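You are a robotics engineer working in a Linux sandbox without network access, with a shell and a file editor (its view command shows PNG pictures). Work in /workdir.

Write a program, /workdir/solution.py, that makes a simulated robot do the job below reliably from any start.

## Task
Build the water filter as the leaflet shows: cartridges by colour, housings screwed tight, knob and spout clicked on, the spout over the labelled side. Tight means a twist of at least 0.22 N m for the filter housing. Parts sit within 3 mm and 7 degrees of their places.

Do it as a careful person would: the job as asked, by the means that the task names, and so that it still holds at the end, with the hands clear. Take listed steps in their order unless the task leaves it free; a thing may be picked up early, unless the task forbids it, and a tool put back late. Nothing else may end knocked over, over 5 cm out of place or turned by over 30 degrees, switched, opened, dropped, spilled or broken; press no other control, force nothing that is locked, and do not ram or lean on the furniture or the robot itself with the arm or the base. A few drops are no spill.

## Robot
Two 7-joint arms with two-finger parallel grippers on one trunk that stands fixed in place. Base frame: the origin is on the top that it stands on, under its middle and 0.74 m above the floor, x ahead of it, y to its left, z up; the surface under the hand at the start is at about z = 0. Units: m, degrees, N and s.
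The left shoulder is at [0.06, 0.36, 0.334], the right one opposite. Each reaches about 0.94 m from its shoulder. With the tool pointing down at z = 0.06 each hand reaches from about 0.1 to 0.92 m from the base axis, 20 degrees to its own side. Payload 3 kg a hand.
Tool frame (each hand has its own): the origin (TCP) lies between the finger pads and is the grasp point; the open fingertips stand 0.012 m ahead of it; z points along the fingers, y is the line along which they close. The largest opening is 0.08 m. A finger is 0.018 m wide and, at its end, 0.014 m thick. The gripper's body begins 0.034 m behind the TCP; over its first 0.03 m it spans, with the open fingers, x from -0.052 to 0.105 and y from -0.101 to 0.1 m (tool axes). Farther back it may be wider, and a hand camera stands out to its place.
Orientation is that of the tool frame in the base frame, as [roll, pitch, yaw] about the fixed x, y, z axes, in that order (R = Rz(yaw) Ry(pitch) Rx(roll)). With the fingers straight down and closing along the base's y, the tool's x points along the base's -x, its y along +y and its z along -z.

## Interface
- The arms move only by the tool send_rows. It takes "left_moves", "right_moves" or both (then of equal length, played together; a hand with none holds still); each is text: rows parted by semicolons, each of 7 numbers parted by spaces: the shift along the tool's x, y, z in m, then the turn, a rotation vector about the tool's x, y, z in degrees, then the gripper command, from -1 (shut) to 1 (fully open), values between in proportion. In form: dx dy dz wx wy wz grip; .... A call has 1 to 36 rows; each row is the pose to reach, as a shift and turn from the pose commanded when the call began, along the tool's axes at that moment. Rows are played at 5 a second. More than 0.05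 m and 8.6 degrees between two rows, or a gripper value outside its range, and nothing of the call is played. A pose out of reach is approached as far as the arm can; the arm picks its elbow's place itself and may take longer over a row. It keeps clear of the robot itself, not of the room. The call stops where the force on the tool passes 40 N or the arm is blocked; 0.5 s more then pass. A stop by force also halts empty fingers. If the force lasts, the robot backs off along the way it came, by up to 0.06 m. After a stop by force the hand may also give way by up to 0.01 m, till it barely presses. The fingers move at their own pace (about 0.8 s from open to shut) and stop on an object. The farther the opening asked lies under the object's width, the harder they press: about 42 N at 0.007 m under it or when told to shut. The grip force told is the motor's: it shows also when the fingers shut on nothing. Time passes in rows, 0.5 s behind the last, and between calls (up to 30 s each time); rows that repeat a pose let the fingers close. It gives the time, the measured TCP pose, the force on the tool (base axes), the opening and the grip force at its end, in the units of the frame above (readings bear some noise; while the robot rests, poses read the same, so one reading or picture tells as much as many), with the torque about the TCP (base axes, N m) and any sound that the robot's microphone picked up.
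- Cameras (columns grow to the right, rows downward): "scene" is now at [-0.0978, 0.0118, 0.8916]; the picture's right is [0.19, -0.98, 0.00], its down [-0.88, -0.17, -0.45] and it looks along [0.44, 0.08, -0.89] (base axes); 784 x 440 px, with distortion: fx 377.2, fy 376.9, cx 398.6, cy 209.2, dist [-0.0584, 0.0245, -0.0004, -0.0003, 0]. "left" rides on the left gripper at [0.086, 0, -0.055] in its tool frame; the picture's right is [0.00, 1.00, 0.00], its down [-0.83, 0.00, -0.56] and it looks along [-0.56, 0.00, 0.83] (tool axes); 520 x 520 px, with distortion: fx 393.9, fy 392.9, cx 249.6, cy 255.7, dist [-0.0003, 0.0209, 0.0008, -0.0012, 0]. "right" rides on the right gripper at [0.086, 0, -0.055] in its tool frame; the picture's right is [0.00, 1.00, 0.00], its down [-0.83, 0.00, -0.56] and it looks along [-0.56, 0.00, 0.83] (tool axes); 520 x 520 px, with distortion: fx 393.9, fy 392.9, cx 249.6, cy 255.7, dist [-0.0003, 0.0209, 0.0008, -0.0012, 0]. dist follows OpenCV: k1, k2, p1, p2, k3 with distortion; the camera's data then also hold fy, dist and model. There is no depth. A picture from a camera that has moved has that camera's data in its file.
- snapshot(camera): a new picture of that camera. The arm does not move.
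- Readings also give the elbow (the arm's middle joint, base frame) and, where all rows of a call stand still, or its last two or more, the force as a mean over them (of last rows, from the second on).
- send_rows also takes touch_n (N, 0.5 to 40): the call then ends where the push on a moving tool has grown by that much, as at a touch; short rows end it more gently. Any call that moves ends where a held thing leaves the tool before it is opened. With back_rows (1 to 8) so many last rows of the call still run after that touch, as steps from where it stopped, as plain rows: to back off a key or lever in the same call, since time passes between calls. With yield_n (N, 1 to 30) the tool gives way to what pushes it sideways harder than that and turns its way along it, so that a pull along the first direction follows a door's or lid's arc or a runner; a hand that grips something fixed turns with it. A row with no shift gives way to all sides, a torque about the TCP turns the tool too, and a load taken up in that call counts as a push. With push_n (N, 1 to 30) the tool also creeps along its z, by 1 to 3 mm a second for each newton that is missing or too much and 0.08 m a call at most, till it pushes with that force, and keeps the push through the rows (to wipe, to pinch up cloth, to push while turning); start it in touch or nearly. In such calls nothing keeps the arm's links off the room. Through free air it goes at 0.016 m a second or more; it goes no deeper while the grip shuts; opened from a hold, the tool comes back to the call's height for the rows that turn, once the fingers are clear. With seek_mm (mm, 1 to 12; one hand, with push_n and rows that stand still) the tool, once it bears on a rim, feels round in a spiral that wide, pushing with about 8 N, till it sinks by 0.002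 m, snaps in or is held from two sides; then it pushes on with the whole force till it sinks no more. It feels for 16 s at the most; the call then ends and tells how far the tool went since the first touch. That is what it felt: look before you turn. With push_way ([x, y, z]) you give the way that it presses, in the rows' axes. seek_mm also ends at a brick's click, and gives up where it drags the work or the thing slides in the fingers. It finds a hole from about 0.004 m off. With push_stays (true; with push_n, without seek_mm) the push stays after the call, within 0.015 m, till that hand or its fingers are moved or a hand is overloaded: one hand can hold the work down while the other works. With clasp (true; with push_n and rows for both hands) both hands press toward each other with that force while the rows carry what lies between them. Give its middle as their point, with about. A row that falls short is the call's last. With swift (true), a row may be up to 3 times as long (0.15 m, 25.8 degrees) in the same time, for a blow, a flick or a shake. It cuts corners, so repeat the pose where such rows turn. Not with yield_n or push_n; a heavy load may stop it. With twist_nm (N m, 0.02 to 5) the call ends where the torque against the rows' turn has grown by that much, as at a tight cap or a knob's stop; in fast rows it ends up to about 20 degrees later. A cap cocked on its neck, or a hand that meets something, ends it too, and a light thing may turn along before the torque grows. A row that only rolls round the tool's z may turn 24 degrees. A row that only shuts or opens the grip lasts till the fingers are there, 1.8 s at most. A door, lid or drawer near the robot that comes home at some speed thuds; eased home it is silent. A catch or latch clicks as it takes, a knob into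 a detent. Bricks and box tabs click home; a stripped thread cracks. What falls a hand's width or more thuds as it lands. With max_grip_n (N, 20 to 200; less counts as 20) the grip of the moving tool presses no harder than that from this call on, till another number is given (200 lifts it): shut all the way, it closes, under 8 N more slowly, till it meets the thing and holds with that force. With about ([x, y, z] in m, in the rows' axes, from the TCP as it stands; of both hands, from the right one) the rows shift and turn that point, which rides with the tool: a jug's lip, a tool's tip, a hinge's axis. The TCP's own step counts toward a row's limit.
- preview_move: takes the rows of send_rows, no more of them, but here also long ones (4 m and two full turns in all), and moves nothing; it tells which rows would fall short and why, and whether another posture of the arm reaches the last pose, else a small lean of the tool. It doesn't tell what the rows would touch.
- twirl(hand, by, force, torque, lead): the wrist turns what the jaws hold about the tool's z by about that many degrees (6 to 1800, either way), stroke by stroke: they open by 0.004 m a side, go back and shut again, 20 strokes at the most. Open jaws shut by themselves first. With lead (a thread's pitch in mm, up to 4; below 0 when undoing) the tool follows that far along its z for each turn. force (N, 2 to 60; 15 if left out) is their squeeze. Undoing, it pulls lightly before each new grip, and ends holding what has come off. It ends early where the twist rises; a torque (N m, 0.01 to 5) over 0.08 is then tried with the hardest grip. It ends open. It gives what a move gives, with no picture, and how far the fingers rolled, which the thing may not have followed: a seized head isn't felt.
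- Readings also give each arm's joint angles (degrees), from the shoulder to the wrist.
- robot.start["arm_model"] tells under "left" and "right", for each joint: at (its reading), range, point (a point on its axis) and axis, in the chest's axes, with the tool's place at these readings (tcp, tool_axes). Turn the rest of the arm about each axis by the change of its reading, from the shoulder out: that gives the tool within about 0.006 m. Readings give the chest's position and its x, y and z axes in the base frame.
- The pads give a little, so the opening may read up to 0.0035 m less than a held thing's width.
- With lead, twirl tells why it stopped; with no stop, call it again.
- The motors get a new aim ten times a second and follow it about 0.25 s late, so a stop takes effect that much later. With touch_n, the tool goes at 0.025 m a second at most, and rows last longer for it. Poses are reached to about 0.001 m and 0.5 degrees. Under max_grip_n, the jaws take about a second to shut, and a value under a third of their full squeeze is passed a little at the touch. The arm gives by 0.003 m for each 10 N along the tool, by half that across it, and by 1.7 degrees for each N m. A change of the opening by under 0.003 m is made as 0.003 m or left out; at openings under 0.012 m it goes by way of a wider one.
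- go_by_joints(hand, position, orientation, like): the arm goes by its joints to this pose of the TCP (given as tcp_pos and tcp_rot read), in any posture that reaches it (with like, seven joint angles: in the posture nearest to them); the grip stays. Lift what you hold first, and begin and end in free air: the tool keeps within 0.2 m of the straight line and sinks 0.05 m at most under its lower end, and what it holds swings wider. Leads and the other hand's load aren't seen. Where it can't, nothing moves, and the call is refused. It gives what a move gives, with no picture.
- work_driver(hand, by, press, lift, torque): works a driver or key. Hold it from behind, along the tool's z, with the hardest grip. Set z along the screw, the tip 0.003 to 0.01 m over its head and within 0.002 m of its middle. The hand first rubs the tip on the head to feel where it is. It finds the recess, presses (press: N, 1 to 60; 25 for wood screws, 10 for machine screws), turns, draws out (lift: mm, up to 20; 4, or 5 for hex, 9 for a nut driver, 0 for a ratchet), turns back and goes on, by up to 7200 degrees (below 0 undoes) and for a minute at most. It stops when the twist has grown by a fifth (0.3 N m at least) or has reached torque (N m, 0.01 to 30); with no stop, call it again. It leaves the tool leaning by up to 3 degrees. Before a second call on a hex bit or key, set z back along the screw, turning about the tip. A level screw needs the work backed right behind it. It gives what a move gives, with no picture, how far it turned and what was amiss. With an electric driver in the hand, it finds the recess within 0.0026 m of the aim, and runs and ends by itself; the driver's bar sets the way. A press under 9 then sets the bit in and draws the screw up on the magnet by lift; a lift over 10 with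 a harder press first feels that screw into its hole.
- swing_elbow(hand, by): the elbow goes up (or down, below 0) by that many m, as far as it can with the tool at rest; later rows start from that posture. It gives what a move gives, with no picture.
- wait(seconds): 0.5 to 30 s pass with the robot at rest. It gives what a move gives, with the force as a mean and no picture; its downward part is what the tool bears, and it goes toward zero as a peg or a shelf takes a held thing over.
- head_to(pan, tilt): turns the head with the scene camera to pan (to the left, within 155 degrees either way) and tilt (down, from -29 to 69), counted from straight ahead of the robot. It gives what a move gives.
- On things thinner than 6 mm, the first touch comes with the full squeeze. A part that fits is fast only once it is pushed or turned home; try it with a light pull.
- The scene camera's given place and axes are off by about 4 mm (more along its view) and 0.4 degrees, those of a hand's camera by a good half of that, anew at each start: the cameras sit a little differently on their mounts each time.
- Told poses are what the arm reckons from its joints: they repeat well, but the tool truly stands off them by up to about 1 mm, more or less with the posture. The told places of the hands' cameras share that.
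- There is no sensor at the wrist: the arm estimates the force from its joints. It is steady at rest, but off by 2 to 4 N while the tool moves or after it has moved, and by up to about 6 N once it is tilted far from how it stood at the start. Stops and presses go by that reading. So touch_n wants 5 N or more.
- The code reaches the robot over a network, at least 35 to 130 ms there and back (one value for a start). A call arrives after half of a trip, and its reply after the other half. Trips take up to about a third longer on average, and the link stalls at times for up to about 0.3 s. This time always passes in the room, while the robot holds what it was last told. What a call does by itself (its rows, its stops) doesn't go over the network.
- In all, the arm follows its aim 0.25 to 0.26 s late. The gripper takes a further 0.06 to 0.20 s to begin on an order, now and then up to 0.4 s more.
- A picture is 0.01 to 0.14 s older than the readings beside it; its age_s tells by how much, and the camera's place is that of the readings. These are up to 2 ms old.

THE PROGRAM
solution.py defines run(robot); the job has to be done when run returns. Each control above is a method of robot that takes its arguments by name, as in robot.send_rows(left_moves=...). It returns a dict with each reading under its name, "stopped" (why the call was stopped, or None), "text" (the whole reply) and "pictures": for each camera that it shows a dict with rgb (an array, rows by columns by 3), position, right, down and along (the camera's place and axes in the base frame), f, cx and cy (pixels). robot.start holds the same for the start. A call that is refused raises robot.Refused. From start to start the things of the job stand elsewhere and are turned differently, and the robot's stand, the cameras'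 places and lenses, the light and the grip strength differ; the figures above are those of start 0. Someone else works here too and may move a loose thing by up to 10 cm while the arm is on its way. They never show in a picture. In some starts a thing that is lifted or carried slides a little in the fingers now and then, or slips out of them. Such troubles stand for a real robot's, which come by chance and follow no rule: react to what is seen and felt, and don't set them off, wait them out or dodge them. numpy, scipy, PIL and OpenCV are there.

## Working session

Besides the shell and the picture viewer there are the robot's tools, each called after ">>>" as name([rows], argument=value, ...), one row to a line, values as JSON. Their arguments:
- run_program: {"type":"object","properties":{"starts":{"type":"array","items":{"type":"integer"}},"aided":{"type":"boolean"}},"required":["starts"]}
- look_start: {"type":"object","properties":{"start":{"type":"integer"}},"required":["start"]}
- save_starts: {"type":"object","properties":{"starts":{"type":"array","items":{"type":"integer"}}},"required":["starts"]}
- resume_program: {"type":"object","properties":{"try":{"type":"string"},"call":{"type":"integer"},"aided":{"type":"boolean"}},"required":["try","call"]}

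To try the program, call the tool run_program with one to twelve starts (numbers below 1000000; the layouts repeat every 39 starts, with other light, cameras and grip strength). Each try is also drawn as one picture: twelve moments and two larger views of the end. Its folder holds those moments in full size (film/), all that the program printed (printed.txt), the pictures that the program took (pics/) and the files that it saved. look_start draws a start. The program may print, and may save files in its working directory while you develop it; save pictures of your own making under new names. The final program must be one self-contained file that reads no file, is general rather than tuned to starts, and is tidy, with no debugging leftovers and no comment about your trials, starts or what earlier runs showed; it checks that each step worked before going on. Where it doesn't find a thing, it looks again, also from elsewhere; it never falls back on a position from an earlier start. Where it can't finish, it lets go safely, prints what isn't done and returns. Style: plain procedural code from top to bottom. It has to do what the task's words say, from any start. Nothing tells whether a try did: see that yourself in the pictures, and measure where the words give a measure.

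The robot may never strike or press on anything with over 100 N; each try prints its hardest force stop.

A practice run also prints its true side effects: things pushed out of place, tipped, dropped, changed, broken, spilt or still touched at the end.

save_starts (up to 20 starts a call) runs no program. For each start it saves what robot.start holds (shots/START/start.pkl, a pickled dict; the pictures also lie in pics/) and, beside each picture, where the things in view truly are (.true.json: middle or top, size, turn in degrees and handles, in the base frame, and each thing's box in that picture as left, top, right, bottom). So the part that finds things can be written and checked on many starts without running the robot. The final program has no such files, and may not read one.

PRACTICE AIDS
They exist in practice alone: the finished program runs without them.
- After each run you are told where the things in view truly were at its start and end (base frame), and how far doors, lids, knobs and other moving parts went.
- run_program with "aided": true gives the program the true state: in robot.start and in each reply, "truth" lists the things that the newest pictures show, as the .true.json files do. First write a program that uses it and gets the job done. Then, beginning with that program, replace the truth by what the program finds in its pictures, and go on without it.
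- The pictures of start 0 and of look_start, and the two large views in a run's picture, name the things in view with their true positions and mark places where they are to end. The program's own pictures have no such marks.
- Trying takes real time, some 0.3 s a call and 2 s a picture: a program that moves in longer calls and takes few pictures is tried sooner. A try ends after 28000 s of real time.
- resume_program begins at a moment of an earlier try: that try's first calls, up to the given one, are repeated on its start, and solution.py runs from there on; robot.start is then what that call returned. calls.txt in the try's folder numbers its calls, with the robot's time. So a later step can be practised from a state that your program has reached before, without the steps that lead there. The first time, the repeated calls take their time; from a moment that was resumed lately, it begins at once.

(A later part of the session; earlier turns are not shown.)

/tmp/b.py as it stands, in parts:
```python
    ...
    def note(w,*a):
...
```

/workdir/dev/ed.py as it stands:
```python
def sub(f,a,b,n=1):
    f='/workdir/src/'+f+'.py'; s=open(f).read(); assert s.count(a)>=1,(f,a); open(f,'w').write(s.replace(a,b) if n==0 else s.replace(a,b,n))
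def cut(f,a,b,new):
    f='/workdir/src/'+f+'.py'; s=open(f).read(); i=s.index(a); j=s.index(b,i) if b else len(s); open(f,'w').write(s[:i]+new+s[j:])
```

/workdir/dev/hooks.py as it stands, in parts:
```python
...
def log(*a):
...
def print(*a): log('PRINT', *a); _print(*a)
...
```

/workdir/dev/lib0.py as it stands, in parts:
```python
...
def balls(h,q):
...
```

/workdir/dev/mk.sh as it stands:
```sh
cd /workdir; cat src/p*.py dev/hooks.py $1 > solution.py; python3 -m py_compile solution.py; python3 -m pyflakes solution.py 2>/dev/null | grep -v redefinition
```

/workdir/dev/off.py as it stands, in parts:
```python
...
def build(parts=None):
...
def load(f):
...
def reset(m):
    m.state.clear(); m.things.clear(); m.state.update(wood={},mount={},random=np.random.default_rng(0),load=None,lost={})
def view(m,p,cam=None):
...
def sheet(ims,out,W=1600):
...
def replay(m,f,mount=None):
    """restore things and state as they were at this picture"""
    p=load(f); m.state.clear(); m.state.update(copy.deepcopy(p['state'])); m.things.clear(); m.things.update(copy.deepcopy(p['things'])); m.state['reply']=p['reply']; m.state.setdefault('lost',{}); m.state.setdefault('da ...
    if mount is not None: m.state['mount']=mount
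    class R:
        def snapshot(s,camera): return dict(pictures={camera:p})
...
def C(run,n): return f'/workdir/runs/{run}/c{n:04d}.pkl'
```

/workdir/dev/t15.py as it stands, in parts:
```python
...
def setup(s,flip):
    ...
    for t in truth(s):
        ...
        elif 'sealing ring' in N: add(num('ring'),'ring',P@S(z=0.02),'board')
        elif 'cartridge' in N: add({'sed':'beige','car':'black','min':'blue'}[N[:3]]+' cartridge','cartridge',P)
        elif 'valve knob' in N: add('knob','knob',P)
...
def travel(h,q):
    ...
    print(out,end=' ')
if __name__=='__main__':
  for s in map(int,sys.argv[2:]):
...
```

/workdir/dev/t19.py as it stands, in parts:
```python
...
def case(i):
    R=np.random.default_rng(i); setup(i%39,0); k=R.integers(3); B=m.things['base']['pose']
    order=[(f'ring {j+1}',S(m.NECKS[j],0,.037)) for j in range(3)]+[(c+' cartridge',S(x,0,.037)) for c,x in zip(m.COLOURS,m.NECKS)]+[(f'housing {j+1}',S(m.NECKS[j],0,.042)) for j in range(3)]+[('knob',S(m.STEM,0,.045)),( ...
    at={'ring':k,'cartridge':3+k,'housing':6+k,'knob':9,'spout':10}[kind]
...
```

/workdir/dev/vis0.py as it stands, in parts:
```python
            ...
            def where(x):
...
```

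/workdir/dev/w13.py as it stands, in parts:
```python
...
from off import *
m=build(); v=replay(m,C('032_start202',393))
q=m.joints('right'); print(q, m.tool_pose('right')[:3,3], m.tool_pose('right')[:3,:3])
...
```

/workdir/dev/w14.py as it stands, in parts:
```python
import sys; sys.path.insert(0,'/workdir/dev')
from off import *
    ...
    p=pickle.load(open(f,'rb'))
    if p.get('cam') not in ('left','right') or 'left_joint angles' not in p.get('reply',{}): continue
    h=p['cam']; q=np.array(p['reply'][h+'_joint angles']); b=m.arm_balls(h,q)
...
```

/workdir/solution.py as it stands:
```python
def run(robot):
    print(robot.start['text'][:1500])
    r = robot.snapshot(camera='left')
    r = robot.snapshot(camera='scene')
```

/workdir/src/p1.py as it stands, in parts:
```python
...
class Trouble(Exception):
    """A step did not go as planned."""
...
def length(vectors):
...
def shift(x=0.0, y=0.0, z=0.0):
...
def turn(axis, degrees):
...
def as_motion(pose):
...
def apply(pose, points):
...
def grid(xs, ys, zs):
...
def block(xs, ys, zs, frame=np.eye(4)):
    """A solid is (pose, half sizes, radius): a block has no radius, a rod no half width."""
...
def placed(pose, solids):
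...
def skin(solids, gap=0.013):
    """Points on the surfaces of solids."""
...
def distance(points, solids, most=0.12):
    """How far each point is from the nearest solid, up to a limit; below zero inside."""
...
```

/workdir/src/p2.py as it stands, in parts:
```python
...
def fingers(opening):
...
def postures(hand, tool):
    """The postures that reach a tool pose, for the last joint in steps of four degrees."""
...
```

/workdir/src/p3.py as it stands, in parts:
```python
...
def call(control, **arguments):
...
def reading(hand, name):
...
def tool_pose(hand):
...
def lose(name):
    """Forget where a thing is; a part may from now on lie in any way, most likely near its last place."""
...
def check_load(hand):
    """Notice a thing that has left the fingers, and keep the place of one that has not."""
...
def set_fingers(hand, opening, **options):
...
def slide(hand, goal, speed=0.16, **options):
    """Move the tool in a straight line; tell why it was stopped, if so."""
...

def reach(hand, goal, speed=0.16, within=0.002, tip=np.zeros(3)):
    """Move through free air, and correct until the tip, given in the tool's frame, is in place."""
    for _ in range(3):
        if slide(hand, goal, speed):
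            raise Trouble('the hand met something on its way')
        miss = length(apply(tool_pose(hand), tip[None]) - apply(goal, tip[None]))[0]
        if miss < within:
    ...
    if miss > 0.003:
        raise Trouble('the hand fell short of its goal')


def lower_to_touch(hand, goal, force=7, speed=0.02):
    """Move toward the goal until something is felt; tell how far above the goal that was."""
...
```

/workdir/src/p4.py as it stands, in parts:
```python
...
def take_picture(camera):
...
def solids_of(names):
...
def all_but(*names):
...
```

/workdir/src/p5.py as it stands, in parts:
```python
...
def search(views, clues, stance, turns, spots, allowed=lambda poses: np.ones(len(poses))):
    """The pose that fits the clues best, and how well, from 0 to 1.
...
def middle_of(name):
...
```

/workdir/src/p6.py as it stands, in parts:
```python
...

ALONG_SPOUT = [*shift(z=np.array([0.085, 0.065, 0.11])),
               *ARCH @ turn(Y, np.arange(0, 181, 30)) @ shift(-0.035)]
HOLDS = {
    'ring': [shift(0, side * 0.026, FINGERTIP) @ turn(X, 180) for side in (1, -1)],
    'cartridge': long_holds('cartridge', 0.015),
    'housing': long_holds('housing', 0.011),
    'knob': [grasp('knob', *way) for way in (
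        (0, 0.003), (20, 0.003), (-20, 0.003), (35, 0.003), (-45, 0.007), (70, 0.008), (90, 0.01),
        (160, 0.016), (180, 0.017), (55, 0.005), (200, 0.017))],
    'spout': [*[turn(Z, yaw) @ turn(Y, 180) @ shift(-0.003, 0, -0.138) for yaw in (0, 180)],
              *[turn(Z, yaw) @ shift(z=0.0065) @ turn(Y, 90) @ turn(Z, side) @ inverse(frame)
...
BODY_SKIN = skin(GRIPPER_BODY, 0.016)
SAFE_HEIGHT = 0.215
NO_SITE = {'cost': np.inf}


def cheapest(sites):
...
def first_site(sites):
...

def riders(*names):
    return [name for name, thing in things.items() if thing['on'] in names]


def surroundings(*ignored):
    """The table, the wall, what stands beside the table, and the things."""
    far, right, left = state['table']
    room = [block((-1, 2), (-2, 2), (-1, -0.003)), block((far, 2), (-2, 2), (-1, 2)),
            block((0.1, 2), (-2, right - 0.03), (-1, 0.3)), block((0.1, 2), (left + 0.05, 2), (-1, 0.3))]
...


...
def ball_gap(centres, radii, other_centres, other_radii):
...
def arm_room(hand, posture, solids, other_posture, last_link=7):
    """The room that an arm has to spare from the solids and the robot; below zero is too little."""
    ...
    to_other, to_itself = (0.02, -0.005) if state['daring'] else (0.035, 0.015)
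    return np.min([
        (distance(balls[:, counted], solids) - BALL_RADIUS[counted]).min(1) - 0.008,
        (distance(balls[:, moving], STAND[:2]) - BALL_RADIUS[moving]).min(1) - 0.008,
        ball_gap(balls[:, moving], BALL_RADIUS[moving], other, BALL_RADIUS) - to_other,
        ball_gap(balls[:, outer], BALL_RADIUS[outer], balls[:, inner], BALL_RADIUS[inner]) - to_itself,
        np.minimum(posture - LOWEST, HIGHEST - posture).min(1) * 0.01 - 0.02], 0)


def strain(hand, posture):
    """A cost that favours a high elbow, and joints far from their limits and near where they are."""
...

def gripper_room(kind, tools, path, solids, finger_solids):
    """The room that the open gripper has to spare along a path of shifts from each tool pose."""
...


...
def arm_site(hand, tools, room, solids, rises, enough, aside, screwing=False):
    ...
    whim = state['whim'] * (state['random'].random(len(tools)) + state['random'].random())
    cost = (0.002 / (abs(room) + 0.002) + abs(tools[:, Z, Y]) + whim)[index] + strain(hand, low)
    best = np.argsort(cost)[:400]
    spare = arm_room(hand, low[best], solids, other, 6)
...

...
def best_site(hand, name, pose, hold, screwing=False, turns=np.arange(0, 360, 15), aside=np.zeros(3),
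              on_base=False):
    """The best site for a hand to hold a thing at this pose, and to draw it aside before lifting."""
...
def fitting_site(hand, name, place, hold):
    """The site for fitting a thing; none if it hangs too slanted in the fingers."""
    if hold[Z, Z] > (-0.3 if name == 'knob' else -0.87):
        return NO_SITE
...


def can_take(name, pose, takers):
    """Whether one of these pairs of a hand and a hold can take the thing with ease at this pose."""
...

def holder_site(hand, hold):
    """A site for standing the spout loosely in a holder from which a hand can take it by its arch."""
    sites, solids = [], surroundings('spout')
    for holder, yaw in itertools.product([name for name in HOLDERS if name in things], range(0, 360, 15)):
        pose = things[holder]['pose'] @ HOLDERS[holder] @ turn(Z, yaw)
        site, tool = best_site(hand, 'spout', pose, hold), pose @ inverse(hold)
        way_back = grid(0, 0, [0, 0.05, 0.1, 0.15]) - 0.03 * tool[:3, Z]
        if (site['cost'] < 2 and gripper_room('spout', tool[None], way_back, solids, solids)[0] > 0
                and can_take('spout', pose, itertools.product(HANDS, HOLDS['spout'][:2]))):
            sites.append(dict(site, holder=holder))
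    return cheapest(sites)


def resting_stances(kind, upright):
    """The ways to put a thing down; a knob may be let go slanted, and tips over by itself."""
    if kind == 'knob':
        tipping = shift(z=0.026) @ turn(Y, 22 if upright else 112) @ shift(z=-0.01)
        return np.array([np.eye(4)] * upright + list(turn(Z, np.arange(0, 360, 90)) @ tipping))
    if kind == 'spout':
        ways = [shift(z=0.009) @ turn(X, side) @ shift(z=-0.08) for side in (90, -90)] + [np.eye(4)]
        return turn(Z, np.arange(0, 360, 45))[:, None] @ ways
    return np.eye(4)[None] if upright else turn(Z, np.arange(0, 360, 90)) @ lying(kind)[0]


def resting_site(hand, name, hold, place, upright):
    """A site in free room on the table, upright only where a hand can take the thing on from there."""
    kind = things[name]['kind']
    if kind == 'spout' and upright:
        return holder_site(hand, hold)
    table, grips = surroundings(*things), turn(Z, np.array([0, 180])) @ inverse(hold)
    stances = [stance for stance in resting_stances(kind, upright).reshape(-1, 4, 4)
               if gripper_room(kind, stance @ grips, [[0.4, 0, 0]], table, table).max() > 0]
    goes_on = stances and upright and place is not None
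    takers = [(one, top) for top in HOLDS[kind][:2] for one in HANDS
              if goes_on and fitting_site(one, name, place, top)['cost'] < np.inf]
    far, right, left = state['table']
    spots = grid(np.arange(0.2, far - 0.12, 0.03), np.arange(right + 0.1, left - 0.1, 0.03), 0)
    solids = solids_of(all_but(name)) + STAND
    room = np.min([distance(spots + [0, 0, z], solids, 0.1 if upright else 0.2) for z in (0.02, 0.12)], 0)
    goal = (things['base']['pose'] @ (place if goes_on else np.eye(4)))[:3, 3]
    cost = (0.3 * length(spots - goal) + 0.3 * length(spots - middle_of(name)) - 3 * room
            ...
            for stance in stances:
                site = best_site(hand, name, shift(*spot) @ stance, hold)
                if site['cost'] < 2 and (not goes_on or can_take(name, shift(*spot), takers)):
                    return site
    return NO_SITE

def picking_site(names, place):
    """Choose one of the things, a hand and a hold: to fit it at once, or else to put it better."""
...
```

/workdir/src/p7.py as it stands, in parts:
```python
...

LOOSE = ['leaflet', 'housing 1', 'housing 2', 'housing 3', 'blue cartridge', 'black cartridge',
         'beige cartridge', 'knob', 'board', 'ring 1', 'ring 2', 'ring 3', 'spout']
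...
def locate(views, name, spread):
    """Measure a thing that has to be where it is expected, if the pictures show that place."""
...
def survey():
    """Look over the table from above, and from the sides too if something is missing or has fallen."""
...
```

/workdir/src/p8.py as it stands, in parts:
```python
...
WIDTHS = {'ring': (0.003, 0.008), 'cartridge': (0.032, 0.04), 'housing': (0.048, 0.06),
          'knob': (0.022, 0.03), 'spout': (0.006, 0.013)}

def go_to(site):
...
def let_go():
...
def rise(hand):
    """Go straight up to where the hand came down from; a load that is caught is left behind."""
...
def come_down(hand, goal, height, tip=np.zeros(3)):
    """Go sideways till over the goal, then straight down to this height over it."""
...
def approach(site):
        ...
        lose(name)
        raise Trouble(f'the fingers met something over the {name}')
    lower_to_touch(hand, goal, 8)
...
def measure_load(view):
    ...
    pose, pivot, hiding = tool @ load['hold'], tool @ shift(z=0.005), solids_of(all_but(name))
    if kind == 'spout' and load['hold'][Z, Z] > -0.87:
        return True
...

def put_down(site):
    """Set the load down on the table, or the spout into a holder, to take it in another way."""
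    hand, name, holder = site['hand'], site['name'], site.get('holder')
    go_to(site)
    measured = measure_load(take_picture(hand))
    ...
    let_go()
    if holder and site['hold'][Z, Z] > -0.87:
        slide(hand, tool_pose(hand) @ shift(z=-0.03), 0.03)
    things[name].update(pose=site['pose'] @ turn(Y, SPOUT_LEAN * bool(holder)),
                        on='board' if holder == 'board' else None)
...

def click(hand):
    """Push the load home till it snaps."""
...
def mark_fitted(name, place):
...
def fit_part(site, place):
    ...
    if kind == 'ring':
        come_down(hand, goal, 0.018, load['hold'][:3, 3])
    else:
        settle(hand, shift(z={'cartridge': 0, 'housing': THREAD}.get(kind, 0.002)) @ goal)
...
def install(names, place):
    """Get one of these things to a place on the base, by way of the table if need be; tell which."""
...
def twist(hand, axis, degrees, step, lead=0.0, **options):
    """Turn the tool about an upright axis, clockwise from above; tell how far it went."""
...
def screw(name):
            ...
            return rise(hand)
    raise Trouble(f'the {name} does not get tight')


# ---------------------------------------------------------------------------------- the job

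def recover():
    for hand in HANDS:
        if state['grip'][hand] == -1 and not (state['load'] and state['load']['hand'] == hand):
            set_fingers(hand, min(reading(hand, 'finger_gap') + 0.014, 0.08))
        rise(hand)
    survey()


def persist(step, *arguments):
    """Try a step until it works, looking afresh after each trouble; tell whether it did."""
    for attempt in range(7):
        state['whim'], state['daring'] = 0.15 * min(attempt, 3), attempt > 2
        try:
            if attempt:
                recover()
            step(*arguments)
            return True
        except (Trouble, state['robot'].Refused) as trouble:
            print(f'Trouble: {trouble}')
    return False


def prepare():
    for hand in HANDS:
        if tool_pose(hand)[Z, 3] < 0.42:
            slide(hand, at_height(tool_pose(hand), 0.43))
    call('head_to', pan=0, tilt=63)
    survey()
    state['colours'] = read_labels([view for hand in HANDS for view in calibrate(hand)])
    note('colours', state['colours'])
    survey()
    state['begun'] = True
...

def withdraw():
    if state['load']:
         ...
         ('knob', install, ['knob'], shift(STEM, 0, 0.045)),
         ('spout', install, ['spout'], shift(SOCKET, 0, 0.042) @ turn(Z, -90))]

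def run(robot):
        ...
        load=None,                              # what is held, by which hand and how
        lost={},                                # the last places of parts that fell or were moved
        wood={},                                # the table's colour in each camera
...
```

```bash
cd /workdir; cp -r src src_bak5; python3 - <<'E'
import sys; sys.path.insert(0,'dev')
from ed import *
# A: shun poses that the hand could not get to
sub('p3','''def reach(hand, goal, speed=0.16, within=0.002, tip=np.zeros(3)):
    """Move through free air, and correct until the tip, given in the tool's frame, is in place."""
    for _ in range(3):
        if slide(hand, goal, speed):
            raise Trouble('the hand met something on its way')
''','''def balk(hand, reason):
    """Give up on a move, and note the tool's pose as one to keep away from."""
    state['balked'].append((hand, tool_pose(hand)))
    raise Trouble(reason)


def reach(hand, goal, speed=0.16, within=0.002, tip=np.zeros(3)):
    """Move through free air, and correct until the tip, given in the tool's frame, is in place."""
    for _ in range(3):
        if slide(hand, goal, speed):
            balk(hand, 'the hand met something on its way')
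''')
sub('p3',"raise Trouble('the hand fell short of its goal')","balk(hand, 'the hand fell short of its goal')")
sub('p8',"raise Trouble(f'the fingers met something over the {name}')","balk(hand, f'the fingers did not get down to the {name}')",0)
sub('p8',"""        lost={},     ""","""        balked=[],                              # the hands and tool poses at which moves failed
        lost={},     """)
sub('p6','''def gripper_room(kind''','''def distrust(hand, tools):
    """A cost for tool poses like those at which this hand's moves have failed."""
    cost = np.zeros(len(tools))
    for balked_hand, pose in state['balked']:
        alike = (tools[:, :3, :3] * pose[:3, :3]).sum((1, 2)) > 1 + 2 * np.cos(np.radians(25))
        cost += 1.5 * (balked_hand == hand) * alike * (length(tools[:, :2, 3] - pose[:2, 3]) < 0.03)
    return cost


def gripper_room(kind''')
sub('p6',"    cost = (0.002 / (abs(room) + 0.002) + abs(tools[:, Z, Y]) + whim)[index] + strain(hand, low)\n",
"    cost = 0.002 / (abs(room) + 0.002) + abs(tools[:, Z, Y]) + distrust(hand, tools) + whim\n    cost = cost[index] + strain(hand, low)\n")
sub('p6',"""    return np.min([
        (distance(balls[:, counted]""","""    foot = 0.018 * (BALL_LINK[inner] == 0)
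    return np.min([
        (distance(balls[:, counted]""")
sub('p6',"ball_gap(balls[:, outer], BALL_RADIUS[outer], balls[:, inner], BALL_RADIUS[inner]) - to_itself,",
"ball_gap(balls[:, outer], BALL_RADIUS[outer], balls[:, inner], BALL_RADIUS[inner] + foot) - to_itself,")
# B
sub('p8',"""        come_down(hand, goal, 0.018, load['hold'][:3, 3])
""","""        if lower_to_touch(hand, shift(z=0.018) @ goal) > 0.003:
            balk(hand, f'the {name} does not get down to its neck')
""")
E
sed -i "s/m.state.setdefault('begun',True)/m.state.setdefault('begun',True); m.state.setdefault('balked',[])/; s/load=None,lost={})/load=None,lost={},balked=[])/" dev/off.py
cat > dev/w15.py <<'E'
import sys; sys.path.insert(0,'/workdir/dev')
from off import *
m=build(); v=replay(m,C('032_start202',393)); m.state['whim']=0
T=m.tool_pose('right'); m.state['reply']={h+'_joint angles':m.OVERHEAD.copy() for h in m.HANDS}
pl=m.shift(m.NECKS[2],0,0.042)
for dare in (0,1):
  m.state['balked']=[]
  for k in range(3):
    m.state['daring']=dare; s=m.picking_site(['housing 2'],pl)
    if s is m.NO_SITE: print('none'); break
    print(dare,k,s['hand'],round(s['cost'],2),[h is s['hold'] for h in m.HOLDS['housing']].index(True),s['above'].round(),s['aside'],s['tool'][:3,2]); m.state['balked'].append((s['hand'],s['tool']))
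E
OMP_NUM_THREADS=1 python3 dev/w15.py; grep -h "over ring" runs/02[68]*/log.txt runs/03[02]*/log.txt | python3 -c "
import sys,re,numpy as np
v=np.array([[float(x) for x in re.search(r'\[(.*?)\]',l).group(1).split()] for l in sys.stdin]); print(len(v),np.percentile(np.hypot(v[:,0],v[:,1]),[50,90,99]),np.percentile(v[:,2],[1,50,99]))"
```

```text
0 0 left 0.44 12 [ 74.  16.   2. 111.  -1.  53. -31.] [0. 0. 0.] [ 0.  0. -1.]
0 1 right 0.51 14 [ 47. -37.   5. 165.  -9.  80. -20.] [0. 0. 0.] [-0.1416 -0.4795 -0.866 ]
0 2 left 0.55 14 [ 91.   8. -16. 130.  48.  24. 107.] [0. 0. 0.] [-0.1416 -0.4795 -0.866 ]
1 0 right 2.54 9 [  39.    8.  -29.  161. -156.  -27.   93.] [0. 0. 0.] [-0.2482  0.0733 -0.9659]
1 1 right 4.04 9 [  39.    8.  -29.  161. -156.  -27.   93.] [0. 0. 0.] [-0.2482  0.0733 -0.9659]
1 2 left 0.4 12 [ 74.  16.   2. 111.  -1.  53. -31.] [0. 0. 0.] [ 0.  0. -1.]
80 [1.1531829  1.94446106 2.53614838] [31.5  32.5  33.71]
```

```bash
cd /workdir; python3 - <<'E'
import sys; sys.path.insert(0,'dev')
from ed import *
cut('p6','ALONG_SPOUT = ',"HOLDS = {",'''def spout_holds():
    """The holds of the spout: two from the top, then across its tube as it lies, ever more leaning."""
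    holds = [turn(Z, flip) @ turn(Y, 180) @ shift(-0.003, 0, -0.138) for flip in (0, 180)]
    along = [*shift(z=np.array([0.031, 0.06, 0.09, 0.12])),
             *ARCH @ turn(Y, np.arange(30, 181, 30)) @ shift(-0.035)]
    for lean, frame, flip, side in itertools.product((0, 30, -25, 55, -50), along, (0, 180), (90, -90)):
        ahead = 0.0158 * np.cos(np.radians(abs(lean) - 35)) - 0.0065
        holds.append(turn(Y, -lean) @ turn(Z, flip) @ shift(z=ahead) @ turn(Y, 90) @ turn(Z, side)
                     @ inverse(frame))
    return holds


''')
cut('p6',"    'spout': [*[turn(Z, yaw) @ turn(Y, 180)","}\nOPENING","    'spout': spout_holds(),\n")
cut('p6','def holder_site','def resting_stances','''def holder_site(hand, hold):
    """A site for standing the spout loosely in a holder from which a hand can take it again."""
    sites = []
    for holder, yaw in itertools.product([name for name in HOLDERS if name in things], range(0, 360, 15)):
        pose = things[holder]['pose'] @ HOLDERS[holder] @ turn(Z, yaw)
        site = best_site(hand, 'spout', pose, hold)
        if site['cost'] < 2 and can_take('spout', pose, itertools.product(HANDS, HOLDS['spout'][:2])):
            sites.append(dict(site, holder=holder))
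    return cheapest(sites)


def easiest_posture(hand, tool, other_posture):
    """The posture with the least strain that reaches a tool pose and has room, and its cost."""
    found = postures(hand, tool)
    if len(found):
        found = found[arm_room(hand, found, surroundings('spout'), other_posture) > 0]
    if not len(found):
        return None, np.inf
    cost = strain(hand, found)
    return found[cost.argmin()], cost.min()


def passing_site(hand, hold, place):
    """A site high over the table where the other hand can take the spout by its top from this one."""
    taker, sites = OTHER[hand], []
    in_the_way = placed(inverse(hold), GRIPPER_BODY + fingers(0.01))
    for flip, top in itertools.product((0, 180), HOLDS['spout'][:2]):
        pose = shift(0.33, 0, 0.4) @ turn(X, -45 * MIRROR[hand]) @ turn(Z, flip) @ shift(z=-0.09)
        tool, gripper = pose @ inverse(hold), np.vstack([BODY_SKIN, skin(fingers(WIDE))])
        if tool[Z, Z] < 0.1 and distance(apply(inverse(top), gripper), in_the_way).min() > 0.025:
            giving, cost = easiest_posture(hand, tool, PARKED)
            if cost < np.inf:
                taking, more = easiest_posture(taker, pose @ inverse(top) @ shift(z=-0.08), giving)
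                more += min(fitting_site(taker, 'spout', place, top)['cost'], 3)
                sites.append({'cost': cost + more, 'hand': hand, 'above': giving, 'other': PARKED,
                              'taking': taking, 'top': top})
    return first_site([cheapest(sites)])


''')
sub('p6',"""    if kind == 'spout' and upright:
        return holder_site(hand, hold)
""","""    if kind == 'spout' and upright and hold[Z, Z] < -0.87:
        return holder_site(hand, hold)
    if kind == 'spout' and upright:
        return NO_SITE if place is None else passing_site(hand, hold, place)
""")
sub('p6',"SAFE_HEIGHT = 0.215\n","SAFE_HEIGHT = 0.215\nWIDE = 0.06\n")
sub('p8',"""    if holder and site['hold'][Z, Z] > -0.87:
        slide(hand, tool_pose(hand) @ shift(z=-0.03), 0.03)
""","")
sub('p8','''def click(hand):''','''def pass_over(site):
    """Let the other hand take the spout by its top."""
    giver, taker, load = site['hand'], OTHER[site['hand']], state['load']
    go_to(site)
    set_fingers(taker, WIDE)
    travel(taker, site['taking'])
    before, tool = tool_pose(taker), tool_pose(giver)
    fits = [fit([take_picture(taker)], 'spout', tool @ load['hold'], tool, [0.002, 0.0005, 0.001, 3, 4, 0.5], [])]
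    pose, _, share = fits[0]
    note('hold', 'spout', pose, share, fits * 2)
    if share > 0.33:
        load['hold'] = inverse(tool) @ pose
    goal = tool @ load['hold'] @ inverse(site['top'])
    reach(taker, goal @ shift(z=-0.05))
    if not slide(taker, goal, 0.025, touch_n=8):
        set_fingers(taker, 0, max_grip_n=200)
    gap = reading(taker, 'finger_gap')
    note('grip', taker, 'spout')
    if not WIDTHS['spout'][0] < gap < WIDTHS['spout'][1]:
        set_fingers(taker, WIDE)
        slide(taker, before, 0.05)
        raise Trouble('the other hand missed the spout')
    let_go()
    state['load'] = dict(load, hand=taker, gap=gap, hold=site['top'], tries=0)
    check_load(taker)
    slide(giver, tool @ shift(z=-0.07), 0.05)


def click(hand):''')
sub('p8',"""    put_down(site)


def take""","""    (pass_over if 'top' in site else put_down)(site)


def take""")
sub('p8',"'spout': (0.006, 0.013)","'spout': (0.006, 0.02)")
E
cat > dev/t20.py <<'E'
"""Monte-Carlo of settled spout drops: t20.py n first"""
import sys; sys.path.insert(0,'dev')
from t15 import *
from scipy.optimize import minimize
PL=S(m.SOCKET,0,.042)@turn(2,-90)
LINE=np.vstack([m.grid(0,0,np.arange(0.004,0.125,0.008)),(m.ARCH@turn(1,np.arange(0,181,15))@[-0.035,0,0,1])[:,:3],[[.07,0,.114]]]); RAD=np.where((LINE[:,2]>.019)&(LINE[:,2]<.044),.009,.005); COM=np.array([.015,0,.095])
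def case(i):
    R=np.random.default_rng(i); setup(i%39,0); B=m.things['base']['pose']
    order=[(f'ring {j+1}',S(m.NECKS[j],0,.037)) for j in range(3)]+[(c+' cartridge',S(x,0,.037)) for c,x in zip(m.COLOURS,m.NECKS)]+[(f'housing {j+1}',S(m.NECKS[j],0,.042)) for j in range(3)]+[('knob',S(m.STEM,0,.045))]
    for n,p in order: m.things[n].update(pose=B@p,on='base')
    a=m.things['spout']['pose'][:3,3]; b=(B@PL)[:3,3]
    solids=m.solids_of(m.all_but('spout'))+m.STAND+[m.rod(0.06,(0,0.3),0.06,y) for y in (-.36,.36)]+[m.block((-1,2),(-2,2),(-1,0))]
    gaps=lambda P: m.distance(m.apply(P,LINE),solids,0.03)-RAD
    while True:
        yaw=R.uniform(0,360); c=a+(b-a)*R.choice([0,0,R.random(),1])+R.normal(0,0.025,3)+0.06*turn(2,yaw)[:3,0]
        T=turn(2,yaw)@turn(1,90)@turn(2,R.choice([90,-90]))@S(*-COM); z=0.09
        if gaps(S(c[0],c[1],z)@T).min()>0: break
    while gaps(S(c[0],c[1],z)@T).min()>0: z-=0.002
    f=lambda x: S(c[0]+x[3]/100,c[1]+x[4]/100,z+x[0]/100)@turn(0,x[1]*8)@turn(1,x[2]*8)@T
    x=minimize(lambda x: x[0]+0.1*(x[3]**2+x[4]**2)+3e5*(gaps(f(x)).clip(None,0)**2).sum(),np.zeros(5),method='BFGS').x
    P=S(z=0.0007)@f(x); m.things['spout'].update(pose=P,on=None); m.state['lost']['spout']=P[:2,3]
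def draw(name):
    im=np.full((330,420,3),255,np.uint8); px=lambda p:np.c_[210-p[:,1]*450,320-p[:,0]*450].astype(int)
    for o,t in m.things.items():
        for q in px(m.skin(m.solids_of([o]),0.006)): cv2.circle(im,tuple(map(int,q)),1,(0,0,255) if o==name else (200,200,200) if o=='leaflet' else (0,150,200) if t['kind'] in('board','base') else (90,90,90),-1)
    for y in (-.36,.36): cv2.circle(im,tuple(map(int,px(np.array([[0.06,y]]))[0])),27,(0,0,0),1)
    cv2.circle(im,(210,320),22,(0,0,0),1); return im
def chain():
    out=''; n='spout'
    for k in range(5):
        for m.state['daring'] in (0,1):
            s=m.picking_site([n],PL)
            if s is not m.NO_SITE: break
        else: return False,out+'!'
        h,hold=s['hand'],s['hold']; j=[x is hold for x in m.HOLDS[n]].index(True)-2; out+=f"{h[0]}{'D'*m.state['daring']}{'A'*bool(s['aside'].any())}[l{j//40} f{j%40//4} {j%4//2}]"
        s=m.first_site(m.resting_site(h,n,hold,PL,u) for u in (True,False))
        if s is m.NO_SITE: return False,out+'?'
        if 'top' in s: return True,out+'P%.1f'%s['cost']
        m.things[n]['pose']=s['pose']; out+='_'
    return False,out
if __name__=='__main__':
    ims=[]; N=int(sys.argv[1])
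    for i in (range(int(sys.argv[2]),int(sys.argv[2])+N) if N else map(int,sys.argv[2:])):
        case(i); im=draw('spout'); z=m.middle_of('spout')[2]; t0=time.time(); ok,out=chain(); print(i,'OK ' if ok else 'BAD','z%.3f'%z,out,round(time.time()-t0),flush=True)
        if not ok: cv2.putText(im,f'{i} {out} {z:.3f}',(5,15),0,.5,(0,0,0)); ims.append(im)
    if ims: sheet(ims[:16],f'/tmp/spout{sys.argv[2]}.png',1680)
E
export OMP_NUM_THREADS=1; (timeout 280 python3 dev/t20.py 20 0 > /tmp/a.txt 2>&1 &); timeout 280 python3 dev/t20.py 20 20 > /tmp/b.txt 2>&1; sleep 5; cat /tmp/a.txt /tmp/b.txt
```

```text
0 OK  z0.027 r[l1 f1 0]P0.5 2
1 OK  z0.018 l[l1 f1 0]P0.7 2
2 OK  z0.009 l[l1 f6 1]_l[l0 f0 1]P0.9 3
3 OK  z0.018 r[l1 f0 0]P0.7 1
4 OK  z0.036 r[l0 f3 0]_r[l0 f0 1]P0.5 4
5 OK  z0.015 r[l1 f9 0]_r[l0 f0 1]P0.6 4
6 OK  z0.015 r[l1 f1 0]P0.7 3
7 OK  z0.045 l[l1 f4 0]_l[l0 f0 1]P0.6 2
8 OK  z0.017 r[l0 f0 1]P0.6 2
9 OK  z0.015 l[l1 f0 0]P0.6 1
10 OK  z0.045 r[l2 f1 1]P0.7 2
11 OK  z0.032 l[l1 f7 1]_l[l1 f1 0]P0.6 3
12 OK  z0.010 r[l0 f6 0]_r[l1 f1 0]P0.6 3
13 OK  z0.021 r[l1 f0 0]P0.6 1
14 OK  z0.015 l[l0 f0 1]P0.6 2
15 OK  z0.015 l[l2 f1 1]P0.7 3
16 OK  z0.031 r[l0 f9 0]_r[l1 f0 0]P0.6 3
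17 OK  z0.014 r[l1 f1 0]P3.2 3
18 OK  z0.027 r[l2 f0 1]P0.8 1
19 OK  z0.020 r[l1 f0 0]P0.6 1
20 BAD z0.034 r[l0 f9 0]_r[l0 f4 1]_r[l0 f4 1]_r[l0 f4 1]_r[l0 f4 1]_ 9
21 OK  z0.013 r[l1 f4 1]_r[l0 f0 1]P0.6 3
22 OK  z0.042 r[l4 f1 1]P1.7 1
23 OK  z0.030 l[l1 f0 0]P0.6 1
24 OK  z0.026 r[l0 f9 0]_r[l0 f0 1]P0.6 5
25 OK  z0.025 r[l0 f0 1]P0.6 2
26 OK  z0.025 l[l1 f7 1]_l[l0 f0 1]P0.5 4
27 OK  z0.008 l[l1 f3 1]_l[l1 f1 0]P0.6 3
28 OK  z0.041 l[l2 f7 1]_l[l0 f0 1]P0.6 3
29 OK  z0.018 l[l1 f0 0]P0.7 1
30 OK  z0.022 l[l0 f5 0]_l[l0 f0 1]P0.6 3
31 OK  z0.021 l[l0 f0 1]P0.6 2
32 OK  z0.008 l[l2 f6 0]_l[l0 f0 1]P0.6 3
33 OK  z0.014 r[l1 f4 0]_r[l1 f1 0]P0.6 2
34 OK  z0.021 r[l1 f0 0]P0.6 1
35 OK  z0.028 r[l1 f0 0]P0.6 1
36 OK  z0.026 r[l2 f1 1]P1.4 1
37 OK  z0.034 r[l1 f0 0]P0.6 2
38 OK  z0.028 r[l1 f1 0]P0.6 2
39 OK  z0.030 r[l0 f2 1]_r[l1 f1 0]P0.5 3
```

```bash
cd /workdir; python3 - <<'E'
import sys; sys.path.insert(0,'dev')
from ed import *
cut('p6',"    goes_on = stances and upright","    far, right, left = state['table']\n    spots = grid(np.arange(0.2, far - 0.12","""    goes_on = stances and (upright or kind == 'spout') and place is not None
    holds, onward = (HOLDS[kind][:2], fitting_site) if upright else (HOLDS[kind][2:10], passing_site)
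    takers = [(one, way) for way in holds for one in HANDS
              if goes_on and onward(one, name, place, way) is not NO_SITE]
""")
sub('p6',"""                site = best_site(hand, name, shift(*spot) @ stance, hold)
                if site['cost'] < 2 and (not goes_on or can_take(name, shift(*spot), takers)):
""","""                site = best_site(hand, name, shift(*spot) @ stance, hold)
                settled = shift(*spot) if upright else shift(*spot) @ stance
                if site['cost'] < 2 and (not goes_on or can_take(name, settled, takers)):
""")
sub('p6',"def passing_site(hand, hold, place):","def passing_site(hand, name, place, hold):")
sub('p6',"passing_site(hand, hold, place)","passing_site(hand, name, place, hold)")
sub('p6',"fitting_site(taker, 'spout', place, top)","fitting_site(taker, name, place, top)")
sub('p6',"""        ways = [shift(z=0.009) @ turn(X, side) @ shift(z=-0.08) for side in (90, -90)] + [np.eye(4)]
""","""        ways = [shift(z=0.009) @ turn(X, side) @ shift(z=-0.08) for side in (90, -90)] + [np.eye(4)]
""")
E
sed -n '/^def resting_site/,/^def picking_site/p' src/p6.py; export OMP_NUM_THREADS=1; (timeout 400 python3 dev/t20.py 50 20 > /tmp/a.txt 2>&1 &); timeout 400 python3 dev/t20.py 50 70 > /tmp/b.txt 2>&1; sleep 15; cat /tmp/a.txt /tmp/b.txt | awk '{n++} /BAD|D|A|_.*_|P[2-9]/{print} END{print n}'
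```

```text
def resting_site(hand, name, hold, place, upright):
    """A site in free room on the table, upright only where a hand can take the thing on from there."""
    kind = things[name]['kind']
    if kind == 'spout' and upright and hold[Z, Z] < -0.87:
        return holder_site(hand, hold)
    if kind == 'spout' and upright:
        return NO_SITE if place is None else passing_site(hand, name, place, hold)
    table, grips = surroundings(*things), turn(Z, np.array([0, 180])) @ inverse(hold)
    stances = [stance for stance in resting_stances(kind, upright).reshape(-1, 4, 4)
               if gripper_room(kind, stance @ grips, [[0.4, 0, 0]], table, table).max() > 0]
    goes_on = stances and (upright or kind == 'spout') and place is not None
    holds, onward = (HOLDS[kind][:2], fitting_site) if upright else (HOLDS[kind][2:10], passing_site)
    takers = [(one, way) for way in holds for one in HANDS
              if goes_on and onward(one, name, place, way) is not NO_SITE]
    far, right, left = state['table']
    spots = grid(np.arange(0.2, far - 0.12, 0.03), np.arange(right + 0.1, left - 0.1, 0.03), 0)
    solids = solids_of(all_but(name)) + STAND
    room = np.min([distance(spots + [0, 0, z], solids, 0.1 if upright else 0.2) for z in (0.02, 0.12)], 0)
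    goal = (things['base']['pose'] @ (place if goes_on else np.eye(4)))[:3, 3]
    cost = (0.3 * length(spots - goal) + 0.3 * length(spots - middle_of(name)) - 3 * room
            + abs(length(spots - [0.06, -0.36 * MIRROR[hand], 0]) - 0.45))
    cost[room < (0.055 if upright else 0.09)] = np.inf
    for _ in range(10):
        if cost.min() < np.inf:
            spot = spots[cost.argmin()]
            cost[length(spots - spot) < 0.08] = np.inf
            for stance in stances:
                site = best_site(hand, name, shift(*spot) @ stance, hold)
                settled = shift(*spot) if upright else shift(*spot) @ stance
                if site['cost'] < 2 and (not goes_on or can_take(name, settled, takers)):
                    return site
    return NO_SITE


def picking_site(names, place):
53 OK  z0.067 lA[l2 f6 1]_l[l0 f0 1]P0.6 12
55 BAD z0.010 ! 9
56 OK  z0.046 r[l1 f9 1]_r[l0 f0 1]P3.2 4
62 OK  z0.037 rA[l1 f4 0]_r[l0 f0 1]P0.7 11
66 BAD z0.038 ! 14
77 BAD z0.008 ! 15
79 BAD z0.042 ! 18
84 OK  z0.008 lD[l1 f5 1]_l[l0 f0 1]P0.9 11
87 OK  z0.030 r[l1 f2 0]_r[l0 f0 1]P3.2 4
88 BAD z0.032 ! 20
95 OK  z0.028 r[l1 f1 0]P3.2 2
100 OK  z0.014 rA[l1 f0 0]P1.7 6
103 BAD z0.008 ! 14
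104 BAD z0.014 ! 8
113 BAD z0.041 ! 11
100
```

```bash
cd /workdir; python3 - <<'E'
import sys; sys.path.insert(0,'dev')
from ed import *
sub('p6',"""    if kind == 'spout' and upright and hold[Z, Z] < -0.87:
        return holder_site(hand, hold)
    if kind == 'spout' and upright:
        return NO_SITE if place is None else passing_site(hand, name, place, hold)
""","""    passed_on = kind == 'spout' and not from_top(hold) and place is not None
    if kind == 'spout' and upright:
        return passing_site(hand, name, place, hold) if passed_on else holder_site(hand, hold)
""")
sub('p6',"goes_on = stances and (upright or kind == 'spout') and place is not None","goes_on = stances and (upright or passed_on) and place is not None")
sub('p6',"""def riders(""","""def from_top(hold):
    return hold[Z, Z] < -0.87


def riders(""")
sub('p6',"    if hold[Z, Z] > (-0.3 if name == 'knob' else -0.87):","    if not (hold[Z, Z] < -0.3 if name == 'knob' else from_top(hold)):")
sub('p6',"""    sites = []
    for holder, yaw in itertools.product([name for name in HOLDERS if name in things], range(0, 360, 15)):""","""    sites, holders = [], [name for name in HOLDERS if name in things and from_top(hold)]
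    for holder, yaw in itertools.product(holders, range(0, 360, 15)):""")
sub('p8',"kind == 'spout' and load['hold'][Z, Z] > -0.87","kind == 'spout' and not from_top(load['hold'])")
E
python3 -c "
import cv2,numpy as np
a=cv2.imread('/tmp/spout20.png');b=cv2.imread('/tmp/spout70.png');cv2.imwrite('view/a.png',np.vstack([a,b]))"
```

```text
(no output)
```

View /workdir/view/a.png

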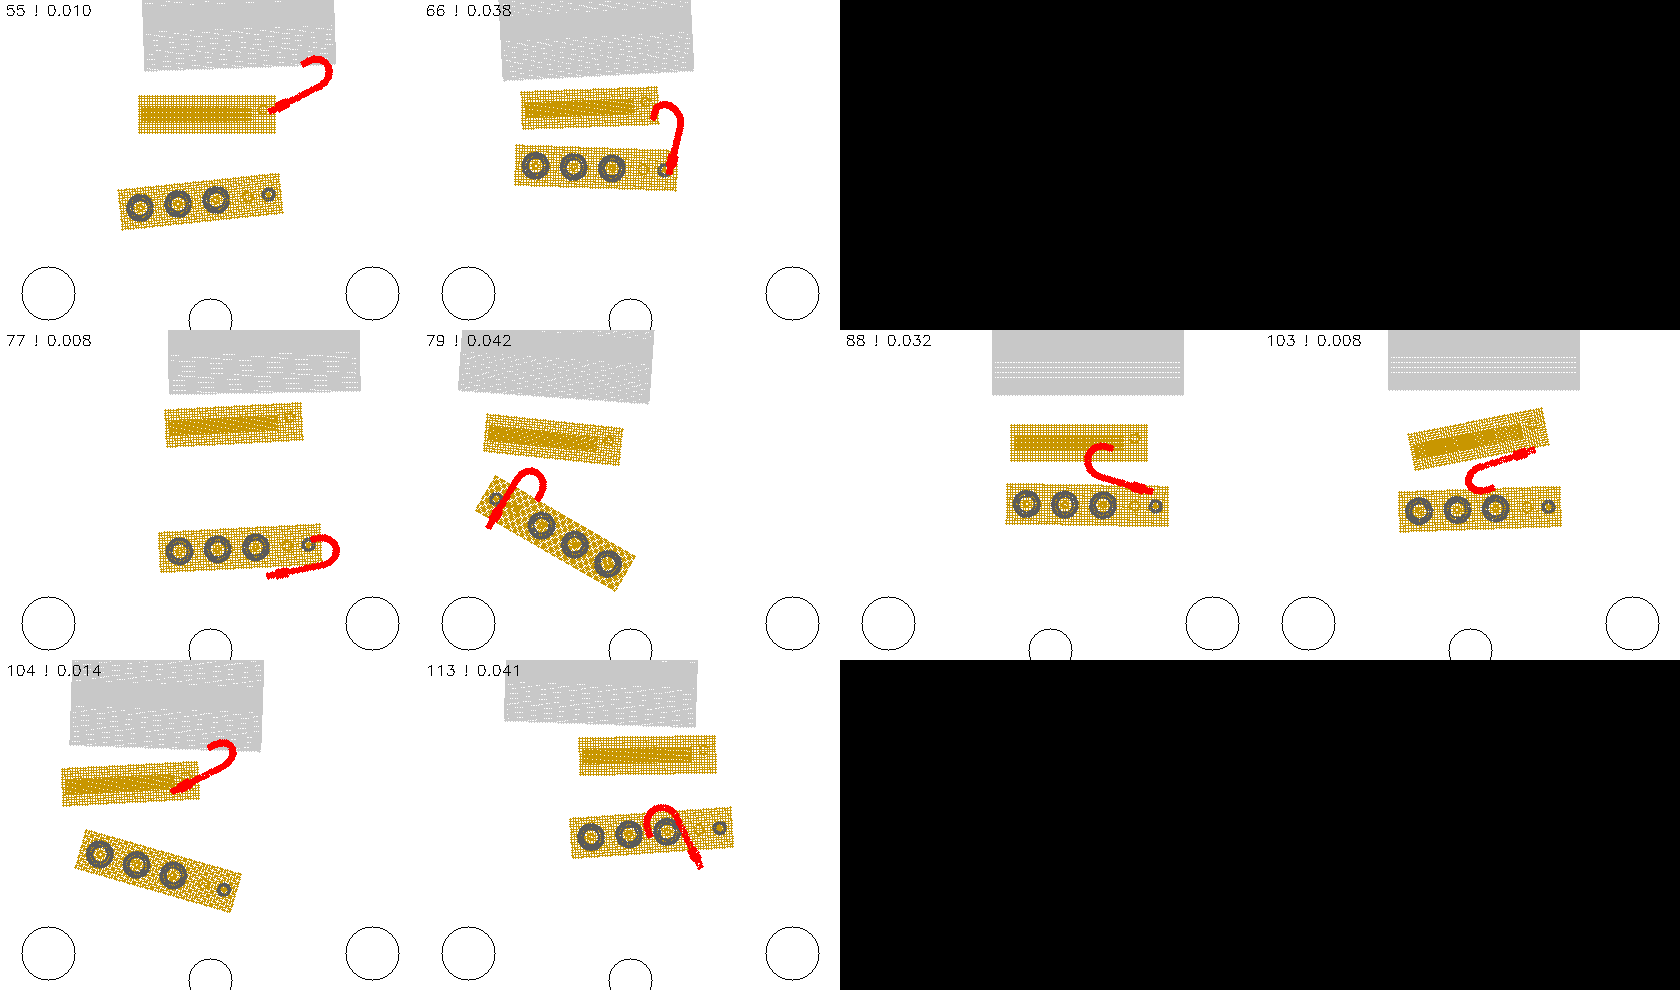

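```bash
cd /workdir; cat > dev/w16.py <<'E'
import sys; sys.path.insert(0,'dev')
from t20 import *
for i in map(int,sys.argv[1:]):
    case(i); m.state['daring']=1; P=m.things['spout']['pose']; solids=m.surroundings('spout'); shape=m.apply(P,m.SKINS['spout'])
    rises=m.grid(0,0,np.linspace(0,m.SAFE_HEIGHT-shape[:,2].min(),7))
    print(i,'axes z',P[2,:3],'gap',m.distance(shape,solids).min().round(4),'lift',[m.distance(shape+r,solids).min().round(4) for r in rises[1:]])
    T=P@np.linalg.inv(np.array(m.HOLDS['spout'])); lev=(abs(T[:,2,1])<.3)&(T[:,2,2]<.1)
    room=m.gripper_room('spout',T,rises[[0,1,2,4,6]],solids,solids); print(' level',lev.sum(),'room',(room>0).sum(),np.sort(room)[-4:], [(j-2)//40*100+(j-2)%40//4 for j in np.flatnonzero(room>0)])
E
OMP_NUM_THREADS=1 python3 dev/w16.py 66 79 88 103 113
```

```text
66 axes z [ 0.3775  0.7663 -0.5199] gap 0.0008 lift [np.float64(0.029), np.float64(0.06), np.float64(0.0927), np.float64(0.1036), np.float64(0.12), np.float64(0.12)]
 level 24 room 2 [-0.0009 -0.0007  0.0013  0.0017] [np.int64(308), np.int64(408)]
79 axes z [-0.4759 -0.8772 -0.0636] gap 0.0004 lift [np.float64(0.0027), np.float64(0.0287), np.float64(0.0287), np.float64(0.0281), np.float64(0.031), np.float64(0.0559)]
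 level 30 room 3 [-0.0011  0.0004  0.0034  0.0047] [np.int64(106), np.int64(206), np.int64(406)]
88 axes z [ 0.2405 -0.9295 -0.2795] gap -0.0002 lift [np.float64(0.0229), np.float64(0.0281), np.float64(0.0281), np.float64(0.0266), np.float64(0.0365), np.float64(0.0606)]
 level 80 room 1 [-0.0023 -0.0023 -0.0018  0.0022] [np.int64(308)]
103 axes z [ 0.6567  0.7528 -0.045 ] gap 0.0003 lift [np.float64(0.0144), np.float64(0.0144), np.float64(0.0129), np.float64(0.0266), np.float64(0.0479), np.float64(0.0744)]
 level 23 room 0 [-0.0013 -0.0004 -0.0001 -0.    ] []
113 axes z [0. 1. 0.] gap 0.0002 lift [np.float64(0.0021), np.float64(0.0021), np.float64(0.0021), np.float64(0.0006), np.float64(0.0183), np.float64(0.0477)]
 level 100 room 1 [-0.0034 -0.0005 -0.0002  0.0043] [np.int64(200)]
```

```bash
cd /workdir; python3 - <<'E'
import sys; sys.path.insert(0,'dev')
from ed import *
sub('p8','''    raise Trouble(f'the {name} does not get tight')

''','''    raise Trouble(f'the {name} does not get tight')


def aim_spout():
    """See that the fitted spout points over the labelled side; swivel it there if it does not."""
    for _ in range(4):
        site = cheapest(best_site(hand, 'spout', things['spout']['pose'], top, on_base=True)
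                        for hand in HANDS for top in HOLDS['spout'][:2])
        if site is NO_SITE:
            break
        hand = site['hand']
        set_fingers(hand, OPENING['spout'])
        go_to(site)
        view = take_picture(hand)
        locate([view], 'base', 0.002)
        seat = things['spout']['pose']
        pose, _, share = fit([view], 'spout', seat, seat, [0.0003, 0.0003, 0, 0, 0, 7],
                             solids_of(all_but('spout')))
        note('fit', 'spout', [(pose, 0, share)])
        if share < 0.25:
            balk(hand, 'the spout cannot be made out in its socket')
        off = as_motion(inverse(seat) @ pose)[5]
        if abs(off) < 3:
            return
        grip = seat @ turn(Z, off) @ site['grip']
        come_down(hand, grip, 0.05)
        if lower_to_touch(hand, grip, 8) > 0.006:
            balk(hand, 'the fingers did not get down to the spout')
        set_fingers(hand, 0, max_grip_n=200)
        done = twist(hand, seat, off, 2, twist_nm=0.5)
        note('push', hand, done[0] / 1000)
        set_fingers(hand, OPENING['spout'])
        rise(hand)
    raise Trouble('the spout does not point over the labelled side')

''')
sub('p8','''def withdraw():''','''def do_spout():
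    install(['spout'], shift(SOCKET, 0, 0.042) @ turn(Z, -90))
    aim_spout()


def withdraw():''')
sub('p8',"('spout', install, ['spout'], shift(SOCKET, 0, 0.042) @ turn(Z, -90))]","('spout', do_spout)]")
E
cat > dev/x6.py <<'E'

# ---- probe: spout dropped at random, and fitted askew
R4 = {}
def seed(): return R4.setdefault('R', np.random.default_rng(int(state['robot'].start['pictures']['scene']['f'] * 1e4)))
def once(key):
    if key in R4: return False
    R4[key] = 1; return True
SP = shift(SOCKET, 0, 0.042) @ turn(Z, -90)
def t_spout():
    if once('spout'):
        take(['spout'], SP); h = state['load']['hand']
        slide(h, shift(*seed().normal(0, 0.015, 2) - [0.02, 0], -0.1 * seed().random()) @ tool_pose(h)); let_go(); call('wait', seconds=1); lose('spout'); survey()
        R4['off'] = seed().choice([0, 0, -10, 8]); log('OFF', R4['off'])
    install(['spout'], SP @ turn(Z, R4['off'])); mark_fitted('spout', SP); aim_spout()
STEPS[1:] = [('spout', t_spout)]
E
sh dev/mk.sh dev/x6.py
```

```text
(no output)
```

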